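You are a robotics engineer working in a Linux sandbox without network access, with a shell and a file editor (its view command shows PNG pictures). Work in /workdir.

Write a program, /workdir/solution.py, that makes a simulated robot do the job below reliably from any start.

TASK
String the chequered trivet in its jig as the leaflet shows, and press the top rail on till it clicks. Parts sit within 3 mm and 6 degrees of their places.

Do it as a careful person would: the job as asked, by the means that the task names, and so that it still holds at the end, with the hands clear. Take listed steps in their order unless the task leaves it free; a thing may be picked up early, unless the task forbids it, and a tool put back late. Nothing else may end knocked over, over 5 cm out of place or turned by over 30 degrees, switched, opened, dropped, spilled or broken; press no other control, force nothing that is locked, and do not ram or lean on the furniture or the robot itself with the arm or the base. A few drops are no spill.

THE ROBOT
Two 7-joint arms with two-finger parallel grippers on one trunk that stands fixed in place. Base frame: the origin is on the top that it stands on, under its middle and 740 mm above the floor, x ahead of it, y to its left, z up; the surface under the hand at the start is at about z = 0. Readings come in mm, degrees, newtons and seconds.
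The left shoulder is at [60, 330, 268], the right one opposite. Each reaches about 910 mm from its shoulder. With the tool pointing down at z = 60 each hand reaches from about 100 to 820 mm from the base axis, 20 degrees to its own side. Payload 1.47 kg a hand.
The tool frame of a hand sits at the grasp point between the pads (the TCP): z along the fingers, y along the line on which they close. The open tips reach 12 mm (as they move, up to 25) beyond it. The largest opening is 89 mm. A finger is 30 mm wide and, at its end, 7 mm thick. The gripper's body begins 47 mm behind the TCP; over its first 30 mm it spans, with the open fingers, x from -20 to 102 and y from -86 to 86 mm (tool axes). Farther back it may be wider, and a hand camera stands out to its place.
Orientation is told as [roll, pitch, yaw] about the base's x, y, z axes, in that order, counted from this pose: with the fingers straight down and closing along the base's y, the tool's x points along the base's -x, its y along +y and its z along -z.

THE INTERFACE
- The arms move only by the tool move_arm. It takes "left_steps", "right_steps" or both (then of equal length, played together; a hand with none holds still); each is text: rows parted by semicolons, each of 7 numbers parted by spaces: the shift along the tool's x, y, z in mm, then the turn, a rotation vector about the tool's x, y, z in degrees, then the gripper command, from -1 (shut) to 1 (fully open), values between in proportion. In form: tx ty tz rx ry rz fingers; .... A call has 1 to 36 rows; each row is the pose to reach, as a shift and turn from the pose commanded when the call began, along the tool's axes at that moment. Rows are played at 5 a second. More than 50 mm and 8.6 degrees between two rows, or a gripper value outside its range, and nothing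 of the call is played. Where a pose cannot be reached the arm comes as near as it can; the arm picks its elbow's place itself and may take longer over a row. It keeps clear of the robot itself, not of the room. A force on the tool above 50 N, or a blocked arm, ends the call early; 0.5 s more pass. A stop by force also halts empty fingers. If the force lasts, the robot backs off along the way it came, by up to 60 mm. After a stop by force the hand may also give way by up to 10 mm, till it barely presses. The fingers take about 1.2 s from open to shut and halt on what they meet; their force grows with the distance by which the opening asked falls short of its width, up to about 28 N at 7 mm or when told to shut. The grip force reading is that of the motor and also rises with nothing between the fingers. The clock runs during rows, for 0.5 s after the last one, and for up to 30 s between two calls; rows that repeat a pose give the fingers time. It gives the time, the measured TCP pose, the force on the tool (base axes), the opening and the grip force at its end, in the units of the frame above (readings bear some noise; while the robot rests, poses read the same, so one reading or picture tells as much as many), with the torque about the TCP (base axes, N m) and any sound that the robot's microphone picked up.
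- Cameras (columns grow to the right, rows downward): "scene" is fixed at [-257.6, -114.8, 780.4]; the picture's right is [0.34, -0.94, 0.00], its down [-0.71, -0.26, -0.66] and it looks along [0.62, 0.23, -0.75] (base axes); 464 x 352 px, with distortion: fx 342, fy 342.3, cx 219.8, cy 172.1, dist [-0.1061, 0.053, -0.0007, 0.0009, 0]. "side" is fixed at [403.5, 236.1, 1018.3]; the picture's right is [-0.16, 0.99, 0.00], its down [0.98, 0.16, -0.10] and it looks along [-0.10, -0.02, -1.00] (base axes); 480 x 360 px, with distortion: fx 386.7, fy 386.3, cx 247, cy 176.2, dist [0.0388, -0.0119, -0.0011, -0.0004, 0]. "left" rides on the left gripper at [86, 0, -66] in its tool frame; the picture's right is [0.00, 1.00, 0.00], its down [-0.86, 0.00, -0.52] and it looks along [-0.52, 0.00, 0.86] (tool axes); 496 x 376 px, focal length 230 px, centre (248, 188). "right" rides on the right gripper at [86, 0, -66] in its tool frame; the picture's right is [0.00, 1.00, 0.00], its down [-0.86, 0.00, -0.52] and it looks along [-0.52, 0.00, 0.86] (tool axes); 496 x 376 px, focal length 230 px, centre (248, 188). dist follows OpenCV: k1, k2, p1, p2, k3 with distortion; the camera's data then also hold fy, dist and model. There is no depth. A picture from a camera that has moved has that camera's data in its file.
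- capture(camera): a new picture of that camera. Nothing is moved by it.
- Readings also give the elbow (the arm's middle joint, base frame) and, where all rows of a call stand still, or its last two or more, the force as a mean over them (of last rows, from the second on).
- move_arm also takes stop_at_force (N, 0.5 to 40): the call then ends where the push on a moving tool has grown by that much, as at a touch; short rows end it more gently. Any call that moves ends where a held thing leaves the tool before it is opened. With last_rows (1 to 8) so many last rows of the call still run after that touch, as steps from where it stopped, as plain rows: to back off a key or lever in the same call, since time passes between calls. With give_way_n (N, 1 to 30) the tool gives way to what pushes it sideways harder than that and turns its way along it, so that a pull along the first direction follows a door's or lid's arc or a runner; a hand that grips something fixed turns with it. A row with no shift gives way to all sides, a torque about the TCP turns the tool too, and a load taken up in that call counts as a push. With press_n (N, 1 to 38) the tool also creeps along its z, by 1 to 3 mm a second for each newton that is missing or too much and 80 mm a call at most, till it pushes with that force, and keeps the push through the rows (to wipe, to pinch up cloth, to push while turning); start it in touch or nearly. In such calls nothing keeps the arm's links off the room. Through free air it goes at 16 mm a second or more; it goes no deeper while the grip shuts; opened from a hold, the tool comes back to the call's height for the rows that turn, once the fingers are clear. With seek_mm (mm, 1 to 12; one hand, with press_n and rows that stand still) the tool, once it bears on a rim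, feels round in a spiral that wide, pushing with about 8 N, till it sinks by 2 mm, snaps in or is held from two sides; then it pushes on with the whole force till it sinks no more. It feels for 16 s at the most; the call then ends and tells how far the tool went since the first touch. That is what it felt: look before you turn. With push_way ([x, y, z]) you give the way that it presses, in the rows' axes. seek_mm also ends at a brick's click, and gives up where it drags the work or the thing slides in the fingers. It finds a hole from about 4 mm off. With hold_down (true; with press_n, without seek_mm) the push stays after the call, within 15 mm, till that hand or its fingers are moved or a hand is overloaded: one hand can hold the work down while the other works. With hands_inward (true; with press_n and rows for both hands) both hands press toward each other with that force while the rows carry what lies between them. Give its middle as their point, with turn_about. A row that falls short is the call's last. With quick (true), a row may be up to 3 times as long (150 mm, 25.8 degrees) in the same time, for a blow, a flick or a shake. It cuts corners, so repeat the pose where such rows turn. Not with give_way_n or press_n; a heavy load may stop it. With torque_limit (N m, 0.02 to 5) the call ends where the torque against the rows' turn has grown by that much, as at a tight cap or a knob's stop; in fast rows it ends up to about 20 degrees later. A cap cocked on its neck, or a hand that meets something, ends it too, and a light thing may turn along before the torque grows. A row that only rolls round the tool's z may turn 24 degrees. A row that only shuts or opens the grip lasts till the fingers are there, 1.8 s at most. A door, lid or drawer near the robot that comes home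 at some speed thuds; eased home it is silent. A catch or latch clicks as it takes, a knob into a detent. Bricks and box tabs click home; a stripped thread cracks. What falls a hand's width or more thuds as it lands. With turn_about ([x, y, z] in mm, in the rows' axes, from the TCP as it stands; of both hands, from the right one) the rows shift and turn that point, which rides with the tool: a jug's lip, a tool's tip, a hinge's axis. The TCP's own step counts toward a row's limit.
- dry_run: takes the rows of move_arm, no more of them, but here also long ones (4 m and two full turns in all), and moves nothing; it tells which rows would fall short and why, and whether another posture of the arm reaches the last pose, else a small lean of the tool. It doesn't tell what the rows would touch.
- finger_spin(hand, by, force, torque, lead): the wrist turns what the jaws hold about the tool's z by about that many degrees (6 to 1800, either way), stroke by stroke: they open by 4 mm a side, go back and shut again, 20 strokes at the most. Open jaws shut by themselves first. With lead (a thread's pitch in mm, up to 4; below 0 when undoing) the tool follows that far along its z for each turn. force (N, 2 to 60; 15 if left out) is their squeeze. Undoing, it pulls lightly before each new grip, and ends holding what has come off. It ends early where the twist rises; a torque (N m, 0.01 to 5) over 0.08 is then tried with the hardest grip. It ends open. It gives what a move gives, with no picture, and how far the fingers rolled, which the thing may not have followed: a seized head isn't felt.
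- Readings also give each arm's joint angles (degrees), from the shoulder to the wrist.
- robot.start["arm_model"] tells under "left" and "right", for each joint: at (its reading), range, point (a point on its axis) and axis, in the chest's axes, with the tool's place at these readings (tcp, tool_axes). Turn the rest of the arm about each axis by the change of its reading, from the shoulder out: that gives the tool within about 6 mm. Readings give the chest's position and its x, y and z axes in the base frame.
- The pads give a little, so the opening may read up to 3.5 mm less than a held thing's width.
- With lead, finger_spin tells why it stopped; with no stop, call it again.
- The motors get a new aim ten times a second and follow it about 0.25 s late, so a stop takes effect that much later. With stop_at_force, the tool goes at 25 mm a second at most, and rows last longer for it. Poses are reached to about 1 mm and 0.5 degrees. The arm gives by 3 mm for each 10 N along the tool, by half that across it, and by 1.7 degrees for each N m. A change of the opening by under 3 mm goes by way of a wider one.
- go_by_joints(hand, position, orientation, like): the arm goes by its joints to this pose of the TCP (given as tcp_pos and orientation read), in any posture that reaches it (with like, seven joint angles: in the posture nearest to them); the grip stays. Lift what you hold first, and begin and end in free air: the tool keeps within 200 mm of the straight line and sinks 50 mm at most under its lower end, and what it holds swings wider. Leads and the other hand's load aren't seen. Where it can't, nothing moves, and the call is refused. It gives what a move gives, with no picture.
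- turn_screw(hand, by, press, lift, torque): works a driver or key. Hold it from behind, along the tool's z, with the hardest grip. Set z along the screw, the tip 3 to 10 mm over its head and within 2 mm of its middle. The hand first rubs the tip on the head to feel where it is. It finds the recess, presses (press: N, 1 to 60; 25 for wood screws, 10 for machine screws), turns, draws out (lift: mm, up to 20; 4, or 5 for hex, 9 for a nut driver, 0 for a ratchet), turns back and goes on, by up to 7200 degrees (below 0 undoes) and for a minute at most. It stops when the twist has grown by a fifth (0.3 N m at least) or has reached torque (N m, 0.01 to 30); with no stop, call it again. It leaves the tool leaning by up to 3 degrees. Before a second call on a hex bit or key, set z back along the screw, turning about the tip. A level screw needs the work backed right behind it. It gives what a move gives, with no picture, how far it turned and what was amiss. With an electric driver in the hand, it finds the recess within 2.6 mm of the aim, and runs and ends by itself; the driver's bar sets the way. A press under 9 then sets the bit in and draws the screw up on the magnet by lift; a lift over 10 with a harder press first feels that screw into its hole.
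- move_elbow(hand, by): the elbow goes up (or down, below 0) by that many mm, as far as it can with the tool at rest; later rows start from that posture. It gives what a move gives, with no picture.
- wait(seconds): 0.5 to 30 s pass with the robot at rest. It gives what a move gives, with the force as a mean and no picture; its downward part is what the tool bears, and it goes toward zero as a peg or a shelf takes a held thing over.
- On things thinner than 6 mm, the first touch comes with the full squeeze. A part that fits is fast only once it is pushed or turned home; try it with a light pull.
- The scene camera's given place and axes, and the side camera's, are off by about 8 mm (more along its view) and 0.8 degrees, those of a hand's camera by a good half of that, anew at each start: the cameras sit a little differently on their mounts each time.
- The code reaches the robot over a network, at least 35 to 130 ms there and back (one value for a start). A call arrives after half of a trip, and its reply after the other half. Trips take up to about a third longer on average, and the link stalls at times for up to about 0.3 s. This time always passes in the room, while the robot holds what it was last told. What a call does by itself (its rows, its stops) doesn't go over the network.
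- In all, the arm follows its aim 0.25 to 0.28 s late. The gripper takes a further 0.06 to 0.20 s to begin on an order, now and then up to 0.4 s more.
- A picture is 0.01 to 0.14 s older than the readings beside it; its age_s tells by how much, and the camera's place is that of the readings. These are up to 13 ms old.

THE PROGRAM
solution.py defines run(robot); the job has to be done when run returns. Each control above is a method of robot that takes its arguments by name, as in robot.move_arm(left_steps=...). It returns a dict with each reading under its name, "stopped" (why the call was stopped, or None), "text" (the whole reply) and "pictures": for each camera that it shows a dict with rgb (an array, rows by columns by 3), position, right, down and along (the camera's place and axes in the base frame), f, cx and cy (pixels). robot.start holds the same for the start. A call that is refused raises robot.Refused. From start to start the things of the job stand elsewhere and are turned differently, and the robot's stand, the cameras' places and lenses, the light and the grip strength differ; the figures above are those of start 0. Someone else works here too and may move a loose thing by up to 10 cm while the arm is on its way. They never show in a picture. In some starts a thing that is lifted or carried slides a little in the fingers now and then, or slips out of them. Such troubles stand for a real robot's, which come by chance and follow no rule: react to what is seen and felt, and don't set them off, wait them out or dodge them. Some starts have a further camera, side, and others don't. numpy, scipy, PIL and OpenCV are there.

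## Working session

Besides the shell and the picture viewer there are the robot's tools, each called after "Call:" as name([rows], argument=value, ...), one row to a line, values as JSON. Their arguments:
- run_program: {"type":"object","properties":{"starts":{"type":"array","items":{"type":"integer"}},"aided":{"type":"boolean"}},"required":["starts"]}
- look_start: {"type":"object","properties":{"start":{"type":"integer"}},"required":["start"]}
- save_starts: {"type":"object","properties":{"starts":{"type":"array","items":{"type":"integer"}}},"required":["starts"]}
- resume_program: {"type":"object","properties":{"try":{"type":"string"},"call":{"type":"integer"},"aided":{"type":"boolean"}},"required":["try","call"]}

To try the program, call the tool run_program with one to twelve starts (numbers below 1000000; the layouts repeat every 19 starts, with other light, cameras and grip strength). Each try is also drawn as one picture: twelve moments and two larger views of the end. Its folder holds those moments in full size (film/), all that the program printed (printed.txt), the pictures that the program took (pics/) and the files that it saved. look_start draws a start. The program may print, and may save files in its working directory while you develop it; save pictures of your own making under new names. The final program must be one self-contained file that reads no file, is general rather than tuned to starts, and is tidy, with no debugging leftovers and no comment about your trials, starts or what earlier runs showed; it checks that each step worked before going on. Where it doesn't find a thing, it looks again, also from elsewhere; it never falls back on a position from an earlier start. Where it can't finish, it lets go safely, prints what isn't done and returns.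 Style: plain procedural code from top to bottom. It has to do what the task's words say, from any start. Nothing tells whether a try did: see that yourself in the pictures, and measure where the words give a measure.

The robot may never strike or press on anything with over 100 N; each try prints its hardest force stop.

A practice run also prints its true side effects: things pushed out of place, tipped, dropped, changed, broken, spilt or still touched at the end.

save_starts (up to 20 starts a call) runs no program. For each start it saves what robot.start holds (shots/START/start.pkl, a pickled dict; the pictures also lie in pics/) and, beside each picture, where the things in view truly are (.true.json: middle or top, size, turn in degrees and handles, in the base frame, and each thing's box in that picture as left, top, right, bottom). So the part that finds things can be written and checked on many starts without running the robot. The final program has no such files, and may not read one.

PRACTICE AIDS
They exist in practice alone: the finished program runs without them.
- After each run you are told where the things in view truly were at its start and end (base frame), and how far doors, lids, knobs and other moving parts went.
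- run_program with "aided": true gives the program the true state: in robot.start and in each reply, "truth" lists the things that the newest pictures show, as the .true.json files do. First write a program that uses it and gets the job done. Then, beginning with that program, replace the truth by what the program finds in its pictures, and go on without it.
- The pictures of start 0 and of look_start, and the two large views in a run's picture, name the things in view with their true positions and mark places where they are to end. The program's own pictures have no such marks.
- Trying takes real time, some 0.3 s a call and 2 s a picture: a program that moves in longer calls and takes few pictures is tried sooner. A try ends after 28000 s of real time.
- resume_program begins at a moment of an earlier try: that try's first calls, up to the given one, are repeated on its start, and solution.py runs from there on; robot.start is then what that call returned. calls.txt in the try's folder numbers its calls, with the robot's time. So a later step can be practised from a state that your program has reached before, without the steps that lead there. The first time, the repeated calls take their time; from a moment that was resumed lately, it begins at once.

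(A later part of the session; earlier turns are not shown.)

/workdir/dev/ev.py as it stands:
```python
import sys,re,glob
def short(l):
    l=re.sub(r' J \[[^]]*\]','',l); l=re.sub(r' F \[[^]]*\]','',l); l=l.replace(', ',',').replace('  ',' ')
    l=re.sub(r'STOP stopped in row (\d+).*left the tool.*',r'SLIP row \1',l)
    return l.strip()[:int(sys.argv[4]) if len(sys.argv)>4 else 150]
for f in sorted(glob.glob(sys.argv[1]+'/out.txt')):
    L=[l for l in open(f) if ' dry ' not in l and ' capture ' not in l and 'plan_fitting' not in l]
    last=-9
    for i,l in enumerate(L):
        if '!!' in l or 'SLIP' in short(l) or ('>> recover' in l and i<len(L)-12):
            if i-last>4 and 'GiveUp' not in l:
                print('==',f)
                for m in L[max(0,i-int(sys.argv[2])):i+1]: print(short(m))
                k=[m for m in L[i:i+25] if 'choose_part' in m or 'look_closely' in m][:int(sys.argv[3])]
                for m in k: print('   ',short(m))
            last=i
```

Call:
run_program(starts=[20,22,23,24,25,29], aided=true)

```text
start 20: the program ran to its end; ended at 933 s after 701 calls; force stops 0; side effects: none; picture: runs/022_start20/film.png
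truly, at the start (base frame, mm): rod rail middle [416.0, 227.0, 72.0], turned -79.0 degrees; large pale block middle [157.0, 79.0, 19.0], turned 72.0 degrees; large dark block middle [258.0, -65.0, 10.0], turned -67.0 degrees; large pale block middle [253.0, -11.0, 19.0], turned -161.0 degrees; large dark block middle [156.0, -285.0, 10.0], turned 36.0 degrees; large pale block middle [347.0, 148.0, 19.0], turned -67.0 degrees; large dark block middle [389.0, -152.0, 10.0], turned 168.0 degrees; large pale block middle [196.0, 113.0, 19.0], turned -8.0 degrees; large dark block middle [429.0, -16.0, 10.0], turned -15.0 degrees; large pale block middle [180.0, 12.0, 19.0], turned -72.0 degrees; large dark block middle [135.0, -80.0, 10.0], turned 5.0 degrees; large pale block middle [262.0, 86.0, 19.0], turned -172.0 degrees; large dark block middle [411.0, -209.0, 10.0], turned -60.0 degrees; top rail middle [427.0, -378.0, 10.0], turned 71.0 degrees; rail holder middle [416.0, 227.0, 13.0], turned -79.0 degrees; trivet leaflet middle [592.0, -34.0, 133.0], turned -90.0 degrees
truly, at the end (base frame, mm): rod rail middle [330.0, -10.0, 68.0], turned -90.0 degrees; large pale block middle [330.0, -20.0, 91.0], turned 90.0 degrees; large dark block middle [331.0, -11.0, 43.0], turned -90.0 degrees; large pale block middle [329.0, -59.0, 52.0], turned -90.0 degrees; large dark block middle [330.0, -49.0, 100.0], turned 90.0 degrees; large pale block middle [330.0, -1.0, 91.0], turned 90.0 degrees; large dark block middle [329.0, 29.0, 100.0], turned 90.0 degrees; large pale block middle [330.0, 18.0, 52.0], turned -90.0 degrees; large dark block middle [330.0, -11.0, 62.0], turned -90.0 degrees; large pale block middle [330.0, 38.0, 52.0], turned -92.0 degrees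; large dark block middle [330.0, -50.0, 81.0], turned 90.0 degrees; large pale block middle [329.0, -40.0, 52.0], turned 90.0 degrees; large dark block middle [331.0, 28.0, 81.0], turned -90.0 degrees; top rail middle [330.0, -10.0, 120.0], turned 90.0 degrees; axle middle [460.0, -785.0, 69.0], turned -90.0 degrees; axle middle [460.0, -830.0, 69.0], turned -90.0 degrees
Trying again, as the part slipped out of the fingers.
Trying again, as the part slipped out of the fingers.
Trying again, as the part slipped out of the fingers.
Trying again, as the part slipped out of the fingers.
Trying again, as the fingers did not shut on the part.
Trying again, as the fingers did not shut on the part.
Trying again, as the part slipped out of the fingers.
Trying again, as the part slipped out of the fingers.
The trivet is strung and the top rail has clicked.

start 22: the program ran to its end; ended at 621 s after 447 calls; force stops 0; side effects: none; picture: runs/022_start22/film.png
truly, at the start (base frame, mm): rod rail middle [398.0, 356.0, 72.0], turned -103.0 degrees; large pale block middle [206.0, 160.0, 19.0], turned -18.0 degrees; large dark block middle [199.0, -64.0, 10.0], turned 70.0 degrees; large pale block middle [268.0, 235.0, 19.0], turned -8.0 degrees; large dark block middle [444.0, 173.0, 10.0], turned 66.0 degrees; large pale block middle [414.0, 229.0, 19.0], turned -24.0 degrees; large dark block middle [242.0, 75.0, 10.0], turned -66.0 degrees; large pale block middle [343.0, 201.0, 19.0], turned -102.0 degrees; large dark block middle [135.0, 15.0, 10.0], turned 2.0 degrees; large pale block middle [423.0, 19.0, 19.0], turned 168.0 degrees; large dark block middle [208.0, -301.0, 10.0], turned -99.0 degrees; large pale block middle [398.0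, 107.0, 19.0], turned 55.0 degrees; large dark block middle [466.0, 72.0, 10.0], turned 129.0 degrees; top rail middle [375.0, -250.0, 10.0], turned 8.0 degrees; trivet leaflet middle [620.0, 86.0, 133.0], turned -89.0 degrees; rail holder middle [398.0, 356.0, 13.0], turned -103.0 degrees
truly, at the end (base frame, mm): rod rail middle [330.0, 90.0, 68.0], turned -90.0 degrees; large pale block middle [330.0, 139.0, 52.0], turned 90.0 degrees; large dark block middle [331.0, 51.0, 100.0], turned 90.0 degrees; large pale block middle [331.0, 120.0, 52.0], turned -90.0 degrees; large dark block middle [331.0, 50.0, 81.0], turned 90.0 degrees; large pale block middle [330.0, 61.0, 52.0], turned -90.0 degrees; large dark block middle [331.0, 90.0, 43.0], turned -90.0 degrees; large pale block middle [330.0, 99.0, 91.0], turned -90.0 degrees; large dark block middle [330.0, 129.0, 100.0], turned 90.0 degrees; large pale block middle [331.0, 80.0, 91.0], turned 90.0 degrees; large dark block middle [330.0, 129.0, 81.0], turned -90.0 degrees; large pale block middle [330.0, 41.0, 52.0], turned -90.0 degrees; large dark block middle [331.0, 91.0, 62.0], turned 90.0 degrees; top rail middle [330.0, 90.0, 120.0], turned 90.0 degrees; axle middle [460.0, -685.0, 69.0], turned -90.0 degrees; axle middle [460.0, -730.0, 69.0], turned -90.0 degrees
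Trying again, as the part slipped out of the fingers.
Trying again, as the part slipped out of the fingers.
The trivet is strung and the top rail has clicked.

start 23: the program ran to its end; ended at 827 s after 554 calls; force stops 0; side effects: none; picture: runs/022_start23/film.png
truly, at the start (base frame, mm): rod rail middle [329.0, 171.0, 72.0], turned -112.0 degrees; large pale block middle [119.0, -76.0, 19.0], turned -114.0 degrees; large dark block middle [379.0, -259.0, 10.0], turned -65.0 degrees; large pale block middle [394.0, -74.0, 19.0], turned -38.0 degrees; large dark block middle [215.0, -97.0, 10.0], turned -153.0 degrees; large pale block middle [215.0, 75.0, 19.0], turned -162.0 degrees; large dark block middle [318.0, -244.0, 10.0], turned -175.0 degrees; large pale block middle [242.0, 150.0, 19.0], turned -103.0 degrees; large dark block middle [486.0, -323.0, 10.0], turned -42.0 degrees; large pale block middle [355.0, -71.0, 19.0], turned -164.0 degrees; large dark block middle [362.0, -342.0, 10.0], turned -84.0 degrees; large pale block middle [276.0, 313.0, 19.0], turned 67.0 degrees; large dark block middle [405.0, 9.0, 10.0], turned -17.0 degrees; top rail middle [328.0, -443.0, 10.0], turned -79.0 degrees; trivet leaflet middle [572.0, -22.0, 133.0], turned -91.0 degrees; rail holder middle [329.0, 171.0, 13.0], turned -112.0 degrees
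truly, at the end (base frame, mm): rod rail middle [280.0, -60.0, 68.0], turned -90.0 degrees; large pale block middle [280.0, -90.0, 52.0], turned 90.0 degrees; large dark block middle [280.0, -60.0, 43.0], turned -90.0 degrees; large pale block middle [280.0, -109.0, 52.0], turned -90.0 degrees; large dark block middle [215.0, -97.0, 10.0], turned -153.0 degrees; large pale block middle [280.0, -31.0, 52.0], turned -91.0 degrees; large dark block middle [280.0, -61.0, 62.0], turned -91.0 degrees; large pale block middle [280.0, -12.0, 52.0], turned -91.0 degrees; large dark block middle [486.0, -323.0, 10.0], turned -42.0 degrees; large pale block middle [280.0, -51.0, 91.0], turned -91.0 degrees; large dark block middle [362.0, -342.0, 10.0], turned -84.0 degrees; large pale block middle [280.0, -71.0, 91.0], turned -91.0 degrees; large dark block middle [409.0, 17.0, 10.0], turned -49.0 degrees; top rail middle [328.0, -443.0, 10.0], turned -79.0 degrees; axle middle [410.0, -835.0, 69.0], turned -90.0 degrees; axle middle [410.0, -880.0, 69.0], turned -90.0 degrees
Trying again, as the part slipped out of the fingers.
Trying again, as the part slipped out of the fingers.
Trying again, as the part slipped out of the fingers.
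Trying again, as the left hand did not get there: .
Trying again, as the part slipped out of the fingers.
Not done: no pale part that can be picked up was found. 8 of 14 parts are fitted.

start 24: the program ran to its end; ended at 4642 s after 3368 calls; force stops 0; side effects: none; picture: runs/022_start24/film.png
truly, at the start (base frame, mm): rod rail middle [452.0, 157.0, 72.0], turned -87.0 degrees; large pale block middle [366.0, 131.0, 19.0], turned 32.0 degrees; large dark block middle [441.0, -361.0, 10.0], turned 6.0 degrees; large pale block middle [314.0, 216.0, 19.0], turned -16.0 degrees; large dark block middle [401.0, -43.0, 10.0], turned 73.0 degrees; large pale block middle [480.0, -45.0, 19.0], turned -73.0 degrees; large dark block middle [419.0, -125.0, 10.0], turned -12.0 degrees; large pale block middle [211.0, -173.0, 19.0], turned 79.0 degrees; large dark block middle [270.0, -288.0, 10.0], turned 5.0 degrees; large pale block middle [467.0, -2.0, 19.0], turned -50.0 degrees; large dark block middle [147.0, -144.0, 10.0], turned -173.0 degrees; large pale block middle [334.0, 289.0, 19.0], turned -157.0 degrees; large dark block middle [212.0, -51.0, 10.0], turned -179.0 degrees; top rail middle [388.0, -317.0, 10.0], turned -176.0 degrees; rail holder middle [452.0, 157.0, 13.0], turned -87.0 degrees; trivet leaflet middle [622.0, -39.0, 133.0], turned -90.0 degrees
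truly, at the end (base frame, mm): rod rail middle [330.0, -60.0, 68.0], turned -90.0 degrees; large pale block middle [330.0, -30.0, 52.0], turned 90.0 degrees; large dark block middle [330.0, -20.0, 100.0], turned 90.0 degrees; large pale block middle [330.0, -69.0, 91.0], turned -90.0 degrees; large dark block middle [330.0, -21.0, 81.0], turned 90.0 degrees; large pale block middle [329.0, -11.0, 52.0], turned -90.0 degrees; large dark block middle [330.0, -60.0, 43.0], turned -90.0 degrees; large pale block middle [330.0, -89.0, 52.0], turned 90.0 degrees; large dark block middle [330.0, -98.0, 100.0], turned 90.0 degrees; large pale block middle [329.0, -108.0, 52.0], turned -91.0 degrees; large dark block middle [330.0, -59.0, 62.0], turned -90.0 degrees; large pale block middle [330.0, -50.0, 91.0], turned 90.0 degrees; large dark block middle [330.0, -99.0, 81.0], turned -90.0 degrees; top rail middle [330.0, -60.0, 120.0], turned -90.0 degrees; axle middle [460.0, -835.0, 69.0], turned -90.0 degrees; ribbed roller middle [350.0, -845.0, 25.0], turned -90.0 degrees
Trying again, as the part slipped out of the fingers.
Trying again, as the part slipped out of the fingers.
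Trying again, as the part slipped out of the fingers.
Not done: no top rail part could be picked up. 13 of 14 parts are fitted.

start 25: the program ran to its end; ended at 1576 s after 1211 calls; force stops 0; side effects: none; picture: runs/022_start25/film.png
truly, at the start (base frame, mm): rod rail middle [386.0, 269.0, 72.0], turned -108.0 degrees; large pale block middle [474.0, 395.0, 19.0], turned -38.0 degrees; large dark block middle [416.0, 71.0, 10.0], turned -39.0 degrees; large pale block middle [248.0, 278.0, 19.0], turned 101.0 degrees; large dark block middle [463.0, 13.0, 10.0], turned 8.0 degrees; large pale block middle [241.0, 172.0, 19.0], turned -145.0 degrees; large dark block middle [280.0, -255.0, 10.0], turned 103.0 degrees; large pale block middle [199.0, 20.0, 19.0], turned 12.0 degrees; large dark block middle [248.0, 67.0, 10.0], turned -131.0 degrees; large pale block middle [208.0, 339.0, 19.0], turned -37.0 degrees; large dark block middle [339.0, -169.0, 10.0], turned 97.0 degrees; large pale block middle [426.0, 395.0, 19.0], turned -138.0 degrees; large dark block middle [470.0, -62.0, 10.0], turned 145.0 degrees; top rail middle [147.0, -190.0, 10.0], turned 8.0 degrees; rail holder middle [386.0, 269.0, 13.0], turned -108.0 degrees; trivet leaflet middle [607.0, 50.0, 133.0], turned -89.0 degrees
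truly, at the end (base frame, mm): rod rail middle [330.0, 40.0, 68.0], turned -90.0 degrees; large pale block middle [329.0, 30.0, 91.0], turned -90.0 degrees; large dark block middle [330.0, 40.0, 43.0], turned -90.0 degrees; large pale block middle [329.0, 11.0, 52.0], turned -90.0 degrees; large dark block middle [329.0, 1.0, 81.0], turned 90.0 degrees; large pale block middle [329.0, 49.0, 91.0], turned -90.0 degrees; large dark block middle [330.0, 78.0, 81.0], turned 90.0 degrees; large pale block middle [330.0, -9.0, 52.0], turned 90.0 degrees; large dark block middle [330.0, 79.0, 100.0], turned -90.0 degrees; large pale block middle [330.0, 88.0, 52.0], turned -90.0 degrees; large dark block middle [329.0, 40.0, 62.0], turned 90.0 degrees; large pale block middle [330.0, 69.0, 52.0], turned 90.0 degrees; large dark block middle [330.0, 0.0, 100.0], turned 90.0 degrees; top rail middle [212.0, -63.0, 6.0], turned -69.0 degrees; axle middle [460.0, -735.0, 69.0], turned -90.0 degrees; axle middle [460.0, -780.0, 69.0], turned -90.0 degrees
Trying again, as the part slipped out of the fingers.
Trying again, as the part slipped out of the fingers.
Trying again, as the right hand did not get there: .
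Trying again, as the part slipped out of the fingers.
Trying again, as the part slipped out of the fingers.
Not done: no top rail part could be picked up. 13 of 14 parts are fitted.

start 29: the program ran to its end; ended at 633 s after 450 calls; force stops 0; side effects: none; picture: runs/022_start29/film.png
truly, at the start (base frame, mm): rod rail middle [435.0, 220.0, 72.0], turned -81.0 degrees; large pale block middle [433.0, 44.0, 19.0], turned -167.0 degrees; large dark block middle [478.0, -46.0, 10.0], turned 72.0 degrees; large pale block middle [257.0, 258.0, 19.0], turned -102.0 degrees; large dark block middle [159.0, -22.0, 10.0], turned 179.0 degrees; large pale block middle [434.0, 472.0, 19.0], turned 127.0 degrees; large dark block middle [170.0, -181.0, 10.0], turned 152.0 degrees; large pale block middle [411.0, 108.0, 19.0], turned -61.0 degrees; large dark block middle [197.0, 23.0, 10.0], turned 80.0 degrees; large pale block middle [192.0, 84.0, 19.0], turned -71.0 degrees; large dark block middle [259.0, -65.0, 10.0], turned -128.0 degrees; large pale block middle [236.0, 1.0, 19.0], turned -72.0 degrees; large dark block middle [337.0, -201.0, 10.0], turned -173.0 degrees; top rail middle [255.0, -318.0, 10.0], turned 144.0 degrees; trivet leaflet middle [606.0, 11.0, 133.0], turned -89.0 degrees; rail holder middle [435.0, 220.0, 13.0], turned -81.0 degrees
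truly, at the end (base frame, mm): rod rail middle [330.0, 40.0, 68.0], turned 90.0 degrees; large pale block middle [330.0, 11.0, 52.0], turned 92.0 degrees; large dark block middle [330.0, 1.0, 81.0], turned 90.0 degrees; large pale block middle [330.0, 31.0, 91.0], turned -90.0 degrees; large dark block middle [330.0, 1.0, 100.0], turned 90.0 degrees; large pale block middle [330.0, 50.0, 91.0], turned 90.0 degrees; large dark block middle [330.0, 80.0, 81.0], turned 90.0 degrees; large pale block middle [330.0, 90.0, 52.0], turned -90.0 degrees; large dark block middle [330.0, 40.0, 43.0], turned 91.0 degrees; large pale block middle [330.0, 70.0, 52.0], turned -90.0 degrees; large dark block middle [329.0, 41.0, 62.0], turned -90.0 degrees; large pale block middle [329.0, -9.0, 52.0], turned -78.0 degrees; large dark block middle [330.0, 80.0, 100.0], turned -90.0 degrees; top rail middle [330.0, 40.0, 120.0], turned -90.0 degrees; axle middle [460.0, -735.0, 69.0], turned -90.0 degrees; axle middle [460.0, -780.0, 69.0], turned -90.0 degrees
Trying again, as the part slipped out of the fingers.
Trying again, as the part is no longer where it was seen.
Trying again, as the part slipped out of the fingers.
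Trying again, as the part slipped out of the fingers.
Trying again, as the part slipped out of the fingers.
The trivet is strung and the top rail has clicked.
```

```bash
cd /workdir; f() { sed 's/ J \[[^]]*\]//; s/, /,/g' | grep -v " dry \| capture \|elbow\|park" | cut -c1-${1:-170}; }
echo ==23; awk '/DROP/{n++} n==4' runs/022_start23/out.txt | f | head -22
echo ==24; awk '/DROP top/{n++} n==1' runs/022_start24/out.txt | f | head -36
```

```text
==23
502 DROP pale 7 7
503   #351 mv l 1 [278.6,-42.5,182.2] [0.0,0.0,89.5] F [0.8,-0.2,0.7] gap 18.2   
504   #352 mv l 2 [278.7,-42.5,182.2] [0.0,0.0,89.5] F [0.1,0.2,0.6] gap 0.0   
504 landed
504 >> recover
506   #354 mv l 1 [278.7,-42.4,182.1] [0.0,0.0,89.5] F [0.2,-0.1,-0.5] gap 24.2   
507   #356 mv l 1 [278.7,-42.5,182.1] [0.0,0.0,89.5] F [0.2,-0.2,1.3] gap 24.2   
507   #357 mv l 1 [278.9,-42.9,195.2] [-0.1,0.1,89.5] F [-0.7,-0.5,-0.9] gap 24.2   
509   #358 mv l 1 [279.0,-42.8,195.0] [0.0,0.0,89.5] F [-0.3,-0.3,-0.1] gap 8.0   
510   #359 mv l 1 [279.0,-42.8,195.0] [0.0,0.0,89.5] F [-0.7,-0.8,1.2] gap 8.0   
515   #360 mv l 23 [280.3,-42.5,134.5] [-0.1,0.0,89.5] F [1.1,1.5,1.7] gap 8.0 5 TOUCH 
515 >> release left
516   #361 mv l 1 [279.4,-42.2,134.5] [-0.1,0.0,89.5] F [-0.3,-0.1,-0.3] gap 23.7   
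517   #362 mv l 2 [279.2,-42.2,175.2] [-0.1,0.1,89.5] F [0.0,-0.2,0.2] gap 23.7   
517 << press_home left <pale 9.75 72.2> = False
517 >> inspect [278.7 -42.5 182.2] 300 (<jig [279.9 -59.9 7.0] y90 h14 m0.00 d0 t0 Y0.00>)
517 >> look_at [278.7 -42.5 0.0] 300
518   #364 mv l 3 [278.3,18.8,207.6] [-0.2,20.1,90.1] F [0.4,0.1,-0.2] gap 23.7   
520 << find_strays . <jig [279.9 -59.9 7.0] y90 h14 m0.00 d0 t0 Y0.00> = ()
520 << choose_part pale = <pale [336.6 235.3 9.7] y61 h19 m0.54 d66397 t0 Y0.31>
520 >> look_at [336.6 235.3 9.7] 250
524   #368 mv l 7 [356.6,292.3,175.1] [-0.1,19.9,70.9] F [-1.0,-1.1,-0.3] gap 23.7   
==24
560 DROP top rail 15 15
561   #395 mv r 1 [331.3,-59.8,165.1] [0.2,-0.2,-90.0] F [0.1,-0.1,-0.7] gap 18.4   
563   #396 mv r 2 [331.3,-59.8,165.1] [0.2,-0.2,-90.0] F [0.5,0.1,-0.9] gap 0.0   
563 landed
563 >> recover
564   #398 mv r 1 [331.3,-59.8,165.1] [0.2,-0.2,-90.0] F [-0.5,0.4,-1.2] gap 23.7   
565   #400 mv r 1 [331.3,-60.7,173.9] [0.2,-0.2,-90.0] F [0.0,0.8,0.1] gap 23.7   
566   #401 mv r 1 [331.2,-60.1,175.1] [0.2,-0.2,-90.0] F [0.2,0.5,-0.1] gap 23.7   
567   #402 mv r 1 [331.2,-60.0,176.0] [0.2,-0.2,-90.0] F [0.7,-0.2,-0.3] gap 7.8   
568   #403 mv r 1 [331.2,-60.0,176.0] [0.2,-0.2,-90.0] F [-0.2,0.5,-0.4] gap 7.8   
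569   #404 mv r 1 [329.8,-60.3,176.2] [0.2,-0.2,-90.0] F [0.2,0.0,0.1] gap 7.8   
572   #405 mv r 10 [331.6,-59.4,154.0] [0.1,0.2,-90.2] F [-0.8,-2.7,12.5] gap 8.4 14  HEARD snap
572 >> release right
574   #406 mv r 1 [331.4,-59.7,154.4] [0.0,0.1,-90.2] F [0.3,-0.1,0.3] gap 23.6   
575   #407 mv r 2 [330.3,-59.7,187.0] [0.1,0.2,-90.2] F [-0.2,-0.3,-0.4] gap 23.6   
575 << press_home right <top rail 0.0 111.0> = False
575 >> inspect [331.3 -59.8 165.1] 300 (<jig [329.8 -59.7 7.0] y90 h14 m0.00 d0 t0 Y0.00>)
575 >> look_at [331.3 -59.8 0.0] 300
577   #409 mv r 4 [348.1,-120.3,206.7] [0.0,20.2,-75.3] F [-0.3,-0.4,0.2] gap 23.6   
577 << find_strays . <jig [329.8 -59.7 7.0] y90 h14 m0.00 d0 t0 Y0.00> = ()
577 >> inspect [329.8 -59.7 0.0] 400 (<jig [329.8 -59.7 7.0] y90 h14 m0.00 d0 t0 Y0.00>) None
577 >> look_at [329.8 -59.7 0.0] 400
578   #412 mv r 3 [346.3,-122.3,306.7] [0.1,20.0,-75.2] F [-0.8,0.7,-0.5] gap 23.6   
578 << find_strays . <jig [329.8 -59.7 7.0] y90 h14 m0.00 d0 t0 Y0.00> = ()
578 >> inspect [324.4 -359.7 0.0] 400 (<jig [329.8 -59.7 7.0] y90 h14 m0.00 d0 t0 Y0.00>) None
578 >> look_at [324.4 -359.7 0.0] 400
582   #415 mv r 8 [320.0,-421.5,307.8] [-0.1,20.4,-96.4] F [0.1,-0.1,0.0] gap 23.6   
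583 << find_strays . <jig [329.8 -59.7 7.0] y90 h14 m0.00 d0 t0 Y0.00> = ()
583 >> inspect [335.2 240.2 0.0] 400 (<jig [329.8 -59.7 7.0] y90 h14 m0.00 d0 t0 Y0.00>) None
583 >> look_at [335.2 240.2 0.0] 400
587   #419 mv r 8 [331.3,-102.9,306.9] [0.1,20.0,-74.0] F [-0.2,0.9,0.1] gap 23.6   
590   #420 mv r 7 [340.7,177.2,306.4] [-0.2,20.1,-86.0] F [0.3,0.6,1.0] gap 23.6   
590 << find_strays . <jig [329.8 -59.7 7.0] y90 h14 m0.00 d0 t0 Y0.00> = ()
590 >> inspect [99.8 -55.6 0.0] 400 (<jig [329.8 -59.7 7.0] y90 h14 m0.00 d0 t0 Y0.00>) None
590 >> look_at [99.8 -55.6 0.0] 400
593   #423 mv r 12 [160.9,-64.3,308.2] [0.5,20.0,-8.2] F [0.1,0.1,0.1] gap 23.6   
```

```bash
cd /workdir && f() { sed 's/ J \[[^]]*\]//; s/, /,/g' | grep -v " dry \| capture \|elbow\|park" | cut -c1-${1:-170}; }
echo ==25; awk '/DROP top/{n++} n==1' runs/022_start25/out.txt | f | grep -v " mv \|look_at\|find_strays\|release" | head -24;  awk '/DROP top/{n++} n==1' runs/022_start25/out.txt | grep " dry " | sed 's/.*dry //; s/row [0-9, ]*(//; s/short by.*degrees;//; s/row [0-9]*://' | cut -c1-110 | sort | uniq -c | sort -rn | head -5
echo ==20; python dev/ev.py runs/022_start20 7 0 150 | grep -B7 "did not shut" | head -16;  grep -h "DROP\|landed" runs/022_start2[0259]/out.txt | cut -c1-130; grep truth runs/022_start29/out.txt | grep -o "^[0-9]*\|pale\[3[23][0-9], -9, 52\]y[-0-9]*" | tr '\n' ' '
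```

```text
==25
814 DROP top rail 4 13
816 landed top [206,-88,6]y28t90
816 >> recover
819 >> inspect [200.6 -76.2 166.4] 300 (<jig [329.9 40.4 7.0] y90 h14 m0.00 d0 t0 Y0.00>)
820 << choose_part top rail = <top rail [206.0 -88.2 6.0] y28 h12 m0.97 d325 t0 Y0.21>
822 << look_closely . <top rail [206.0 -88.2 6.0] y28 h12 m0.97 d325 t1 Y0.21> = <top rail [206.0 -88.3 6.0] y28 h12 m0.97 d279 t1 Y0.23>
822 >> shift_part <top rail [206.0 -88.3 6.0] y28 h12 m0.97 d279 t1 Y0.23>
825 >> grip left <top rail [206.0 -88.3 6.0] y28 h12 m0.97 d279 t1 Y0.23> [206.0 -88.3 27.0 0.0 0.0 27.9] 28.40 19.40
833 >> put_down left [293.2 -140.3 27.0 0.0 0.0 26.4]
842 >> inspect [293.2 -140.3 6.0] 300 (<jig [329.9 40.4 7.0] y90 h14 m0.00 d0 t0 Y0.00>)
843 << choose_part top rail = <top rail [292.4 -139.5 6.0] y27 h12 m0.98 d311 t0 Y0.21>
844 << look_closely . <top rail [292.4 -139.5 6.0] y27 h12 m0.98 d311 t1 Y0.21> = <top rail [291.9 -139.3 6.0] y27 h12 m0.98 d272 t1 Y0.23>
844 >> shift_part <top rail [291.9 -139.3 6.0] y27 h12 m0.98 d272 t1 Y0.23>
852 >> grip left <top rail [291.9 -139.3 6.0] y27 h12 m0.98 d272 t1 Y0.23> [295.3 -137.6 32.7 0.0 -30.0 207.1] 28.40 19.40
859 >> put_down left [322.8 -195.7 62.3 0.0 60.0 116.6]
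872 >> inspect [334.7 -219.5 58.5] 300 (<jig [329.9 40.4 7.0] y90 h14 m0.00 d0 t0 Y0.00>)
874 << choose_part top rail = <top rail [334.7 -218.6 58.5] y28 h117 m0.99 d305 t0 Y0.20>
875 << look_closely . <top rail [334.7 -218.6 58.5] y28 h117 m0.99 d305 t1 Y0.20> = <top rail [334.8 -219.0 58.5] y27 h117 m0.99 d317 t1 Y0.20>
875 >> shift_part <top rail [334.8 -219.0 58.5] y27 h117 m0.99 d317 t1 Y0.20>
881 >> grip left <top rail [334.8 -219.0 58.5] y27 h117 m0.99 d317 t1 Y0.20> [351.8 -210.2 71.7 0.0 -30.0 207.1] 21.00 12.00
890 >> put_down left [401.0 -175.7 28.9 0.0 60.0 169.9]
900 >> inspect [414.0 -178.1 9.7] 300 (<jig [329.9 40.4 7.0] y90 h14 m0.00 d0 t0 Y0.00>)
902 << choose_part top rail = <top rail [414.4 -178.4 9.7] y170 h19 m0.98 d317 t0 Y0.12>
902 << plan_fitting <top rail [414.4 -178.4 9.7] y170 h19 m0.98 d317 t0 Y0.12> <top rail 0.0 111.0> = <plan left yaw 170 gap 24.0>
    121 every row is in reach
==20
720  #526 mv r 6 [418.8,-191.9,90.4] [0.0,59.6,-76.5] gap 48.1
720 >> grip right <dark [411.5 -171.1 6.0] y13 h12 m0.95 d309 t2 Y0.02> [416.5 -192.3 30.2 0.0 60.0 283.3] 48.00 39.00
721  #527 mv r 1 [418.5,-192.1,90.5] [-0.1,59.6,-76.6] gap 48.1
722  #528 mv r 1 [418.4,-191.3,75.1] [-0.3,60.1,-76.8] gap 48.1
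722  #529 mv r 1 [417.5,-193.3,74.4] [-0.2,60.1,-76.7] gap 48.1
725  #531 mv r 9 [417.1,-194.4,31.1] [-0.2,60.1,-76.7] gap 48.1 8
726  #532 mv r 1 [416.9,-194.7,30.2] [-0.3,59.7,-76.8] gap 0.0
726 !! grip Setback('the fingers did not shut on the part')
195 DROP pale 6 6
198 landed
227 DROP pale 4 6
230 landed pale[338, 87, 33]y-90t0
357 DROP dark 6 14
360 landed pale[338, 112, 10]y89t90 dark[408, -179, 6]y-3t90
560 DROP dark 6 9
563 landed dark[331, -161, 10]y84t0 dark[408, -179, 6]y-3t90
799 DROP dark 7 14
802 landed dark[313, -140, 6]y20t90
897 DROP top rail 2 12
900 landed top [428, -377, 10]y72t0
179 DROP pale 10 14
182 landed pale[412, -15, 6]y120t90
584 DROP top rail 5 14
587 landed top [365, -180, 10]y26t0
157 DROP pale 8 10
160 landed pale[307, 53, 33]y-103t0
257 DROP pale 7 7
259 landed pale[258, 62, 6]y140t90
752 DROP dark 8 8
754 landed
814 DROP top rail 4 13
816 landed top [206, -88, 6]y28t90
149 DROP pale 5 5
151 landed
268 DROP dark 7 7
271 landed
301 DROP dark 8 8
304 landed
484 DROP dark 8 14
486 landed dark[334, -52, 24]y-129t0
136 136 168 168 197 197 221 221 243 pale[329, -9, 52]y-78 243 pale[329, -9, 52]y-78 286 pale[329, -9, 52]y-78 286 pale[329, -9, 52]y-78 319 pale[329, -9, 52]y-78 319 pale[329, -9, 52]y-78 356 pale[330, -9, 52]y-78 356 pale[330, -9, 52]y-78 394 394 444 444 468 468 532 pale[329, -9, 52]y-78 532 pale[329, -9, 52]y-78 595 pale[330, -9, 52]y-78 595 pale[330, -9, 52]y-78 623 pale[329, -9, 52]y-78 623 pale[329, -9, 52]y-78 
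```

```bash
cd /workdir && wc -l src/*.py && cat src/a_head.py src/b_geom.py && cat dev/build.sh
```

```text
   64 src/a_head.py
   92 src/b_geom.py
  291 src/c_vision.py
  254 src/d_motion.py
  153 src/e_look.py
  497 src/f_task.py
 1351 total
"""String the chequered trivet in its jig and press the top rail on.

The hand cameras find the jig, the leaflet and the loose parts, and are calibrated on the jig's screws.
Each part is looked at once more from close by, picked, threaded with a force stop and felt for its seat.
Lengths are in mm, angles in degrees, forces in N. A pose is [x, y, z, roll, pitch, yaw] of a TCP.
"""
from itertools import islice, permutations, product
from types import SimpleNamespace

import cv2
import numpy as np
from scipy import ndimage
from scipy.optimize import least_squares
from scipy.spatial.transform import Rotation

# The kit. Sizes are (length, width, height) of a thing as it stands in the trivet or on the table.
PITCH = 19.5
SIZES = {
    'pale': (19.4, 12.0, 39.0),
    'dark': (39.0, 12.0, 19.4),
    'top rail': (117.0, 12.0, 19.4),
    'rod rail': (117.0, 12.0, 108.0),
    'holder': (148.0, 52.0, 18.0),
    'jig': (198.0, 71.0, 14.0),
}
UNIT_BOX = np.array(list(product((-0.5, 0.5), repeat=3)))
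HOLDER_SHAPE = np.r_[UNIT_BOX, UNIT_BOX[1::2] * [0.96, 0.71, 1.9]]
BEVEL = np.array([1.5, 0.0, 1.5])
SCREWS = np.array([[u, v, 7.6] for u in (-87.05, 87.05) for v in (-22.95, 22.95)])
BRACKET = (38.0, 37.0, 28.0)
LEAFLET = (420.0, 175.0, 265.0)
ROD_TIPS = 122.0
KIT_RADIUS = 620.0
STRAY_RADIUS = 480.0

# The leaflet's steps: the part, its place along the jig, the height of its foot, and how far the fingers
# are set off along the jig so that they pass the neighbouring block.
STEPS = [SimpleNamespace(kind=kind, along=rods * PITCH, foot=foot, offset=offset) for kind, rods, foot, offset in (
    ('rod rail', 0, 14.0, 0),
    ('pale', -2.5, 33.4, 0), ('pale', -1.5, 33.4, 8.5), ('pale', 2.5, 33.4, 0), ('pale', 1.5, 33.4, -8.5),
    ('dark', 0, 33.4, 0), ('dark', 0, 52.8, 0),
    ('pale', -0.5, 72.2, 0), ('pale', 0.5, 72.2, 8.5),
    ('dark', -2, 72.2, 0), ('dark', -2, 91.6, 0), ('dark', 2, 72.2, 0), ('dark', 2, 91.6, 0),
    ('top rail', 0, 111.0, 0),
)]

# The hand.
GRIP_HEIGHTS = {'rod rail': 68.0, 'pale': 45.0, 'dark': 28.0, 'top rail': 28.0}  # of the TCP over the foot
FINGER_TIPS = 25.2
PALM = 47.0
WRIST = 245.0
CAMERA = np.array([86.0, 0.0, -66.0])
SIGHT = np.array([-0.33, 0.0, 0.944])  # a ray of the hand camera that passes clear of the fingers
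SHOULDERS = {'left': np.array([60.0, 330.0]), 'right': np.array([60.0, -330.0])}
OPEN = 24.0
HOVER = 175.0


class Setback(Exception):
    """A step went wrong in a way that a new look and a new try can mend."""


class GiveUp(Exception):
    """The job can't be finished."""


# ---------------------------------------------------------------- geometry

def turn_z(yaw):
    c, s = np.cos(np.radians(yaw)), np.sin(np.radians(yaw))
    return np.array([[c, -s, 0], [s, c, 0], [0, 0, 1]])


def wrap(angle, period=360):
    return (angle + period / 2) % period - period / 2


def bearing(vector):
    return np.degrees(np.arctan2(vector[1], vector[0]))


def make_thing(kind, size, x, y, yaw, floor=0.0):
    """A box that stands on the height floor, with its length along yaw."""
    return SimpleNamespace(kind=kind, size=np.array(size, float), yaw=float(yaw), tries=0, doubt=0.0,
                           centre=np.array([x, y, floor + size[2] / 2]))


def on_thing(thing, points):
    """Base coordinates of points given in the thing's own frame."""
    return thing.centre + np.asarray(points, float) @ turn_z(thing.yaw).T


def corners(thing):
    return on_thing(thing, UNIT_BOX * thing.size)


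def leaflet_points(leaflet, points):
    """Base coordinates of (along, behind, up) points, counted from the middle of the leaflet's front edge."""
    return np.r_[leaflet[:2], 0] + np.asarray(points, float) @ turn_z(leaflet[2]).T


def tool_axes(pose):
    """The tool's x, y and z as columns."""
    return Rotation.from_euler('xyz', pose[3:], degrees=True).as_matrix() * [-1, 1, -1]


def at_height(pose, height):
    return np.r_[pose[:2], height, pose[3:]]


def line(start, goal, step):
    """Poses on the straight way to goal, without start."""
    change = np.r_[(goal - start)[:3], wrap((goal - start)[3:])]
    count = int(np.ceil(max(np.linalg.norm(change[:3]) / step, np.abs(change[3:]).sum() / 8, 1e-3)))
    return [start + change * k / count for k in range(1, count + 1)]


def box_of(thing, margin=0.0):
    """A box as its centre, its axes in rows and its half sizes."""
    return thing.centre, turn_z(thing.yaw).T, thing.size / 2 + margin


def hand_boxes(pose, gap, load=None):
    """Boxes round the fingers, their links, the body, the camera, the wrist and a load given in the tool's frame."""
    half, axes = gap / 2, tool_axes(pose)
    finger = [(-16, 16, half, half + 7.5, 14, FINGER_TIPS), (-16, 16, half, half + 15, -14, 14),
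              (-17, 17, half, half + 36, -30, -14), (-17, 17, half, half + 54, -52, -30)]
    spans = np.array(finger + [(x0, x1, -y1, -y0, z0, z1) for x0, x1, y0, y1, z0, z1 in finger] + [
        (-24, 35, -56, 56, -90, -PALM), (-60, 40, -56, 56, -200, -83), (30, 113, -18, 18, -100, -62),
        (-85, 85, -85, 85, -320, -200)], float).reshape(-1, 3, 2)
    boxes = [(pose[:3] + axes @ span.mean(1), axes.T, (span[:, 1] - span[:, 0]) / 2) for span in spans]
    if load is not None:
        boxes.append((pose[:3] + axes @ load[0], load[1] @ axes.T, load[2]))
    return boxes


def in_tool_frame(box, pose):
    axes = tool_axes(pose)
    return (box[0] - pose[:3]) @ axes, box[1] @ axes, box[2]


def separation(boxes, others):
    """The least clear distance between two sets of boxes along a separating axis; below 0 where they overlap."""
    (centre_a, axes_a, half_a), (centre_b, axes_b, half_b) = [map(np.array, zip(*group)) for group in (boxes, others)]
    apart = centre_b[None] - centre_a[:, None]
    reach = np.linalg.norm(half_a, axis=1)[:, None, None] + half_b[None]
    a, b = np.nonzero((np.abs(np.einsum('bij,abj->abi', axes_b, apart)) < reach + 70).all(-1))
    if not len(a):
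        return 70.0
    crossed = np.cross(axes_a[a][:, :, None], axes_b[b][:, None]).reshape(-1, 9, 3)
    tests = np.concatenate([axes_a[a], axes_b[b], crossed], 1)
    lengths = np.linalg.norm(tests, axis=-1)
    gaps = np.abs(np.einsum('nkj,nj->nk', tests, apart[a, b]))
    for axes, half in ((axes_a[a], half_a[a]), (axes_b[b], half_b[b])):
        gaps -= np.einsum('nki,ni->nk', np.abs(np.einsum('nkj,nij->nki', tests, axes)), half)
    return np.where(lengths > 0.05, gaps / np.maximum(lengths, 0.05), -np.inf).max(1).min()
#!/bin/bash
cd /workdir
cat src/*.py > solution.py
if [ "$1" != final ]; then
cat >> solution.py <<'X'


_TRACE_OUT='survey do_step adjust_cameras find_leaflet choose_part plan_fitting look_closely find_rods slide_home press_home find_strays'.split()
_TRACE_IN='do_step park look_at grip shift_part put_down recover release drag inspect thread fit_rod_rail'.split()
X
cat dev/trace.py >> solution.py
fi
python -c "import solution" && wc -l solution.py
```

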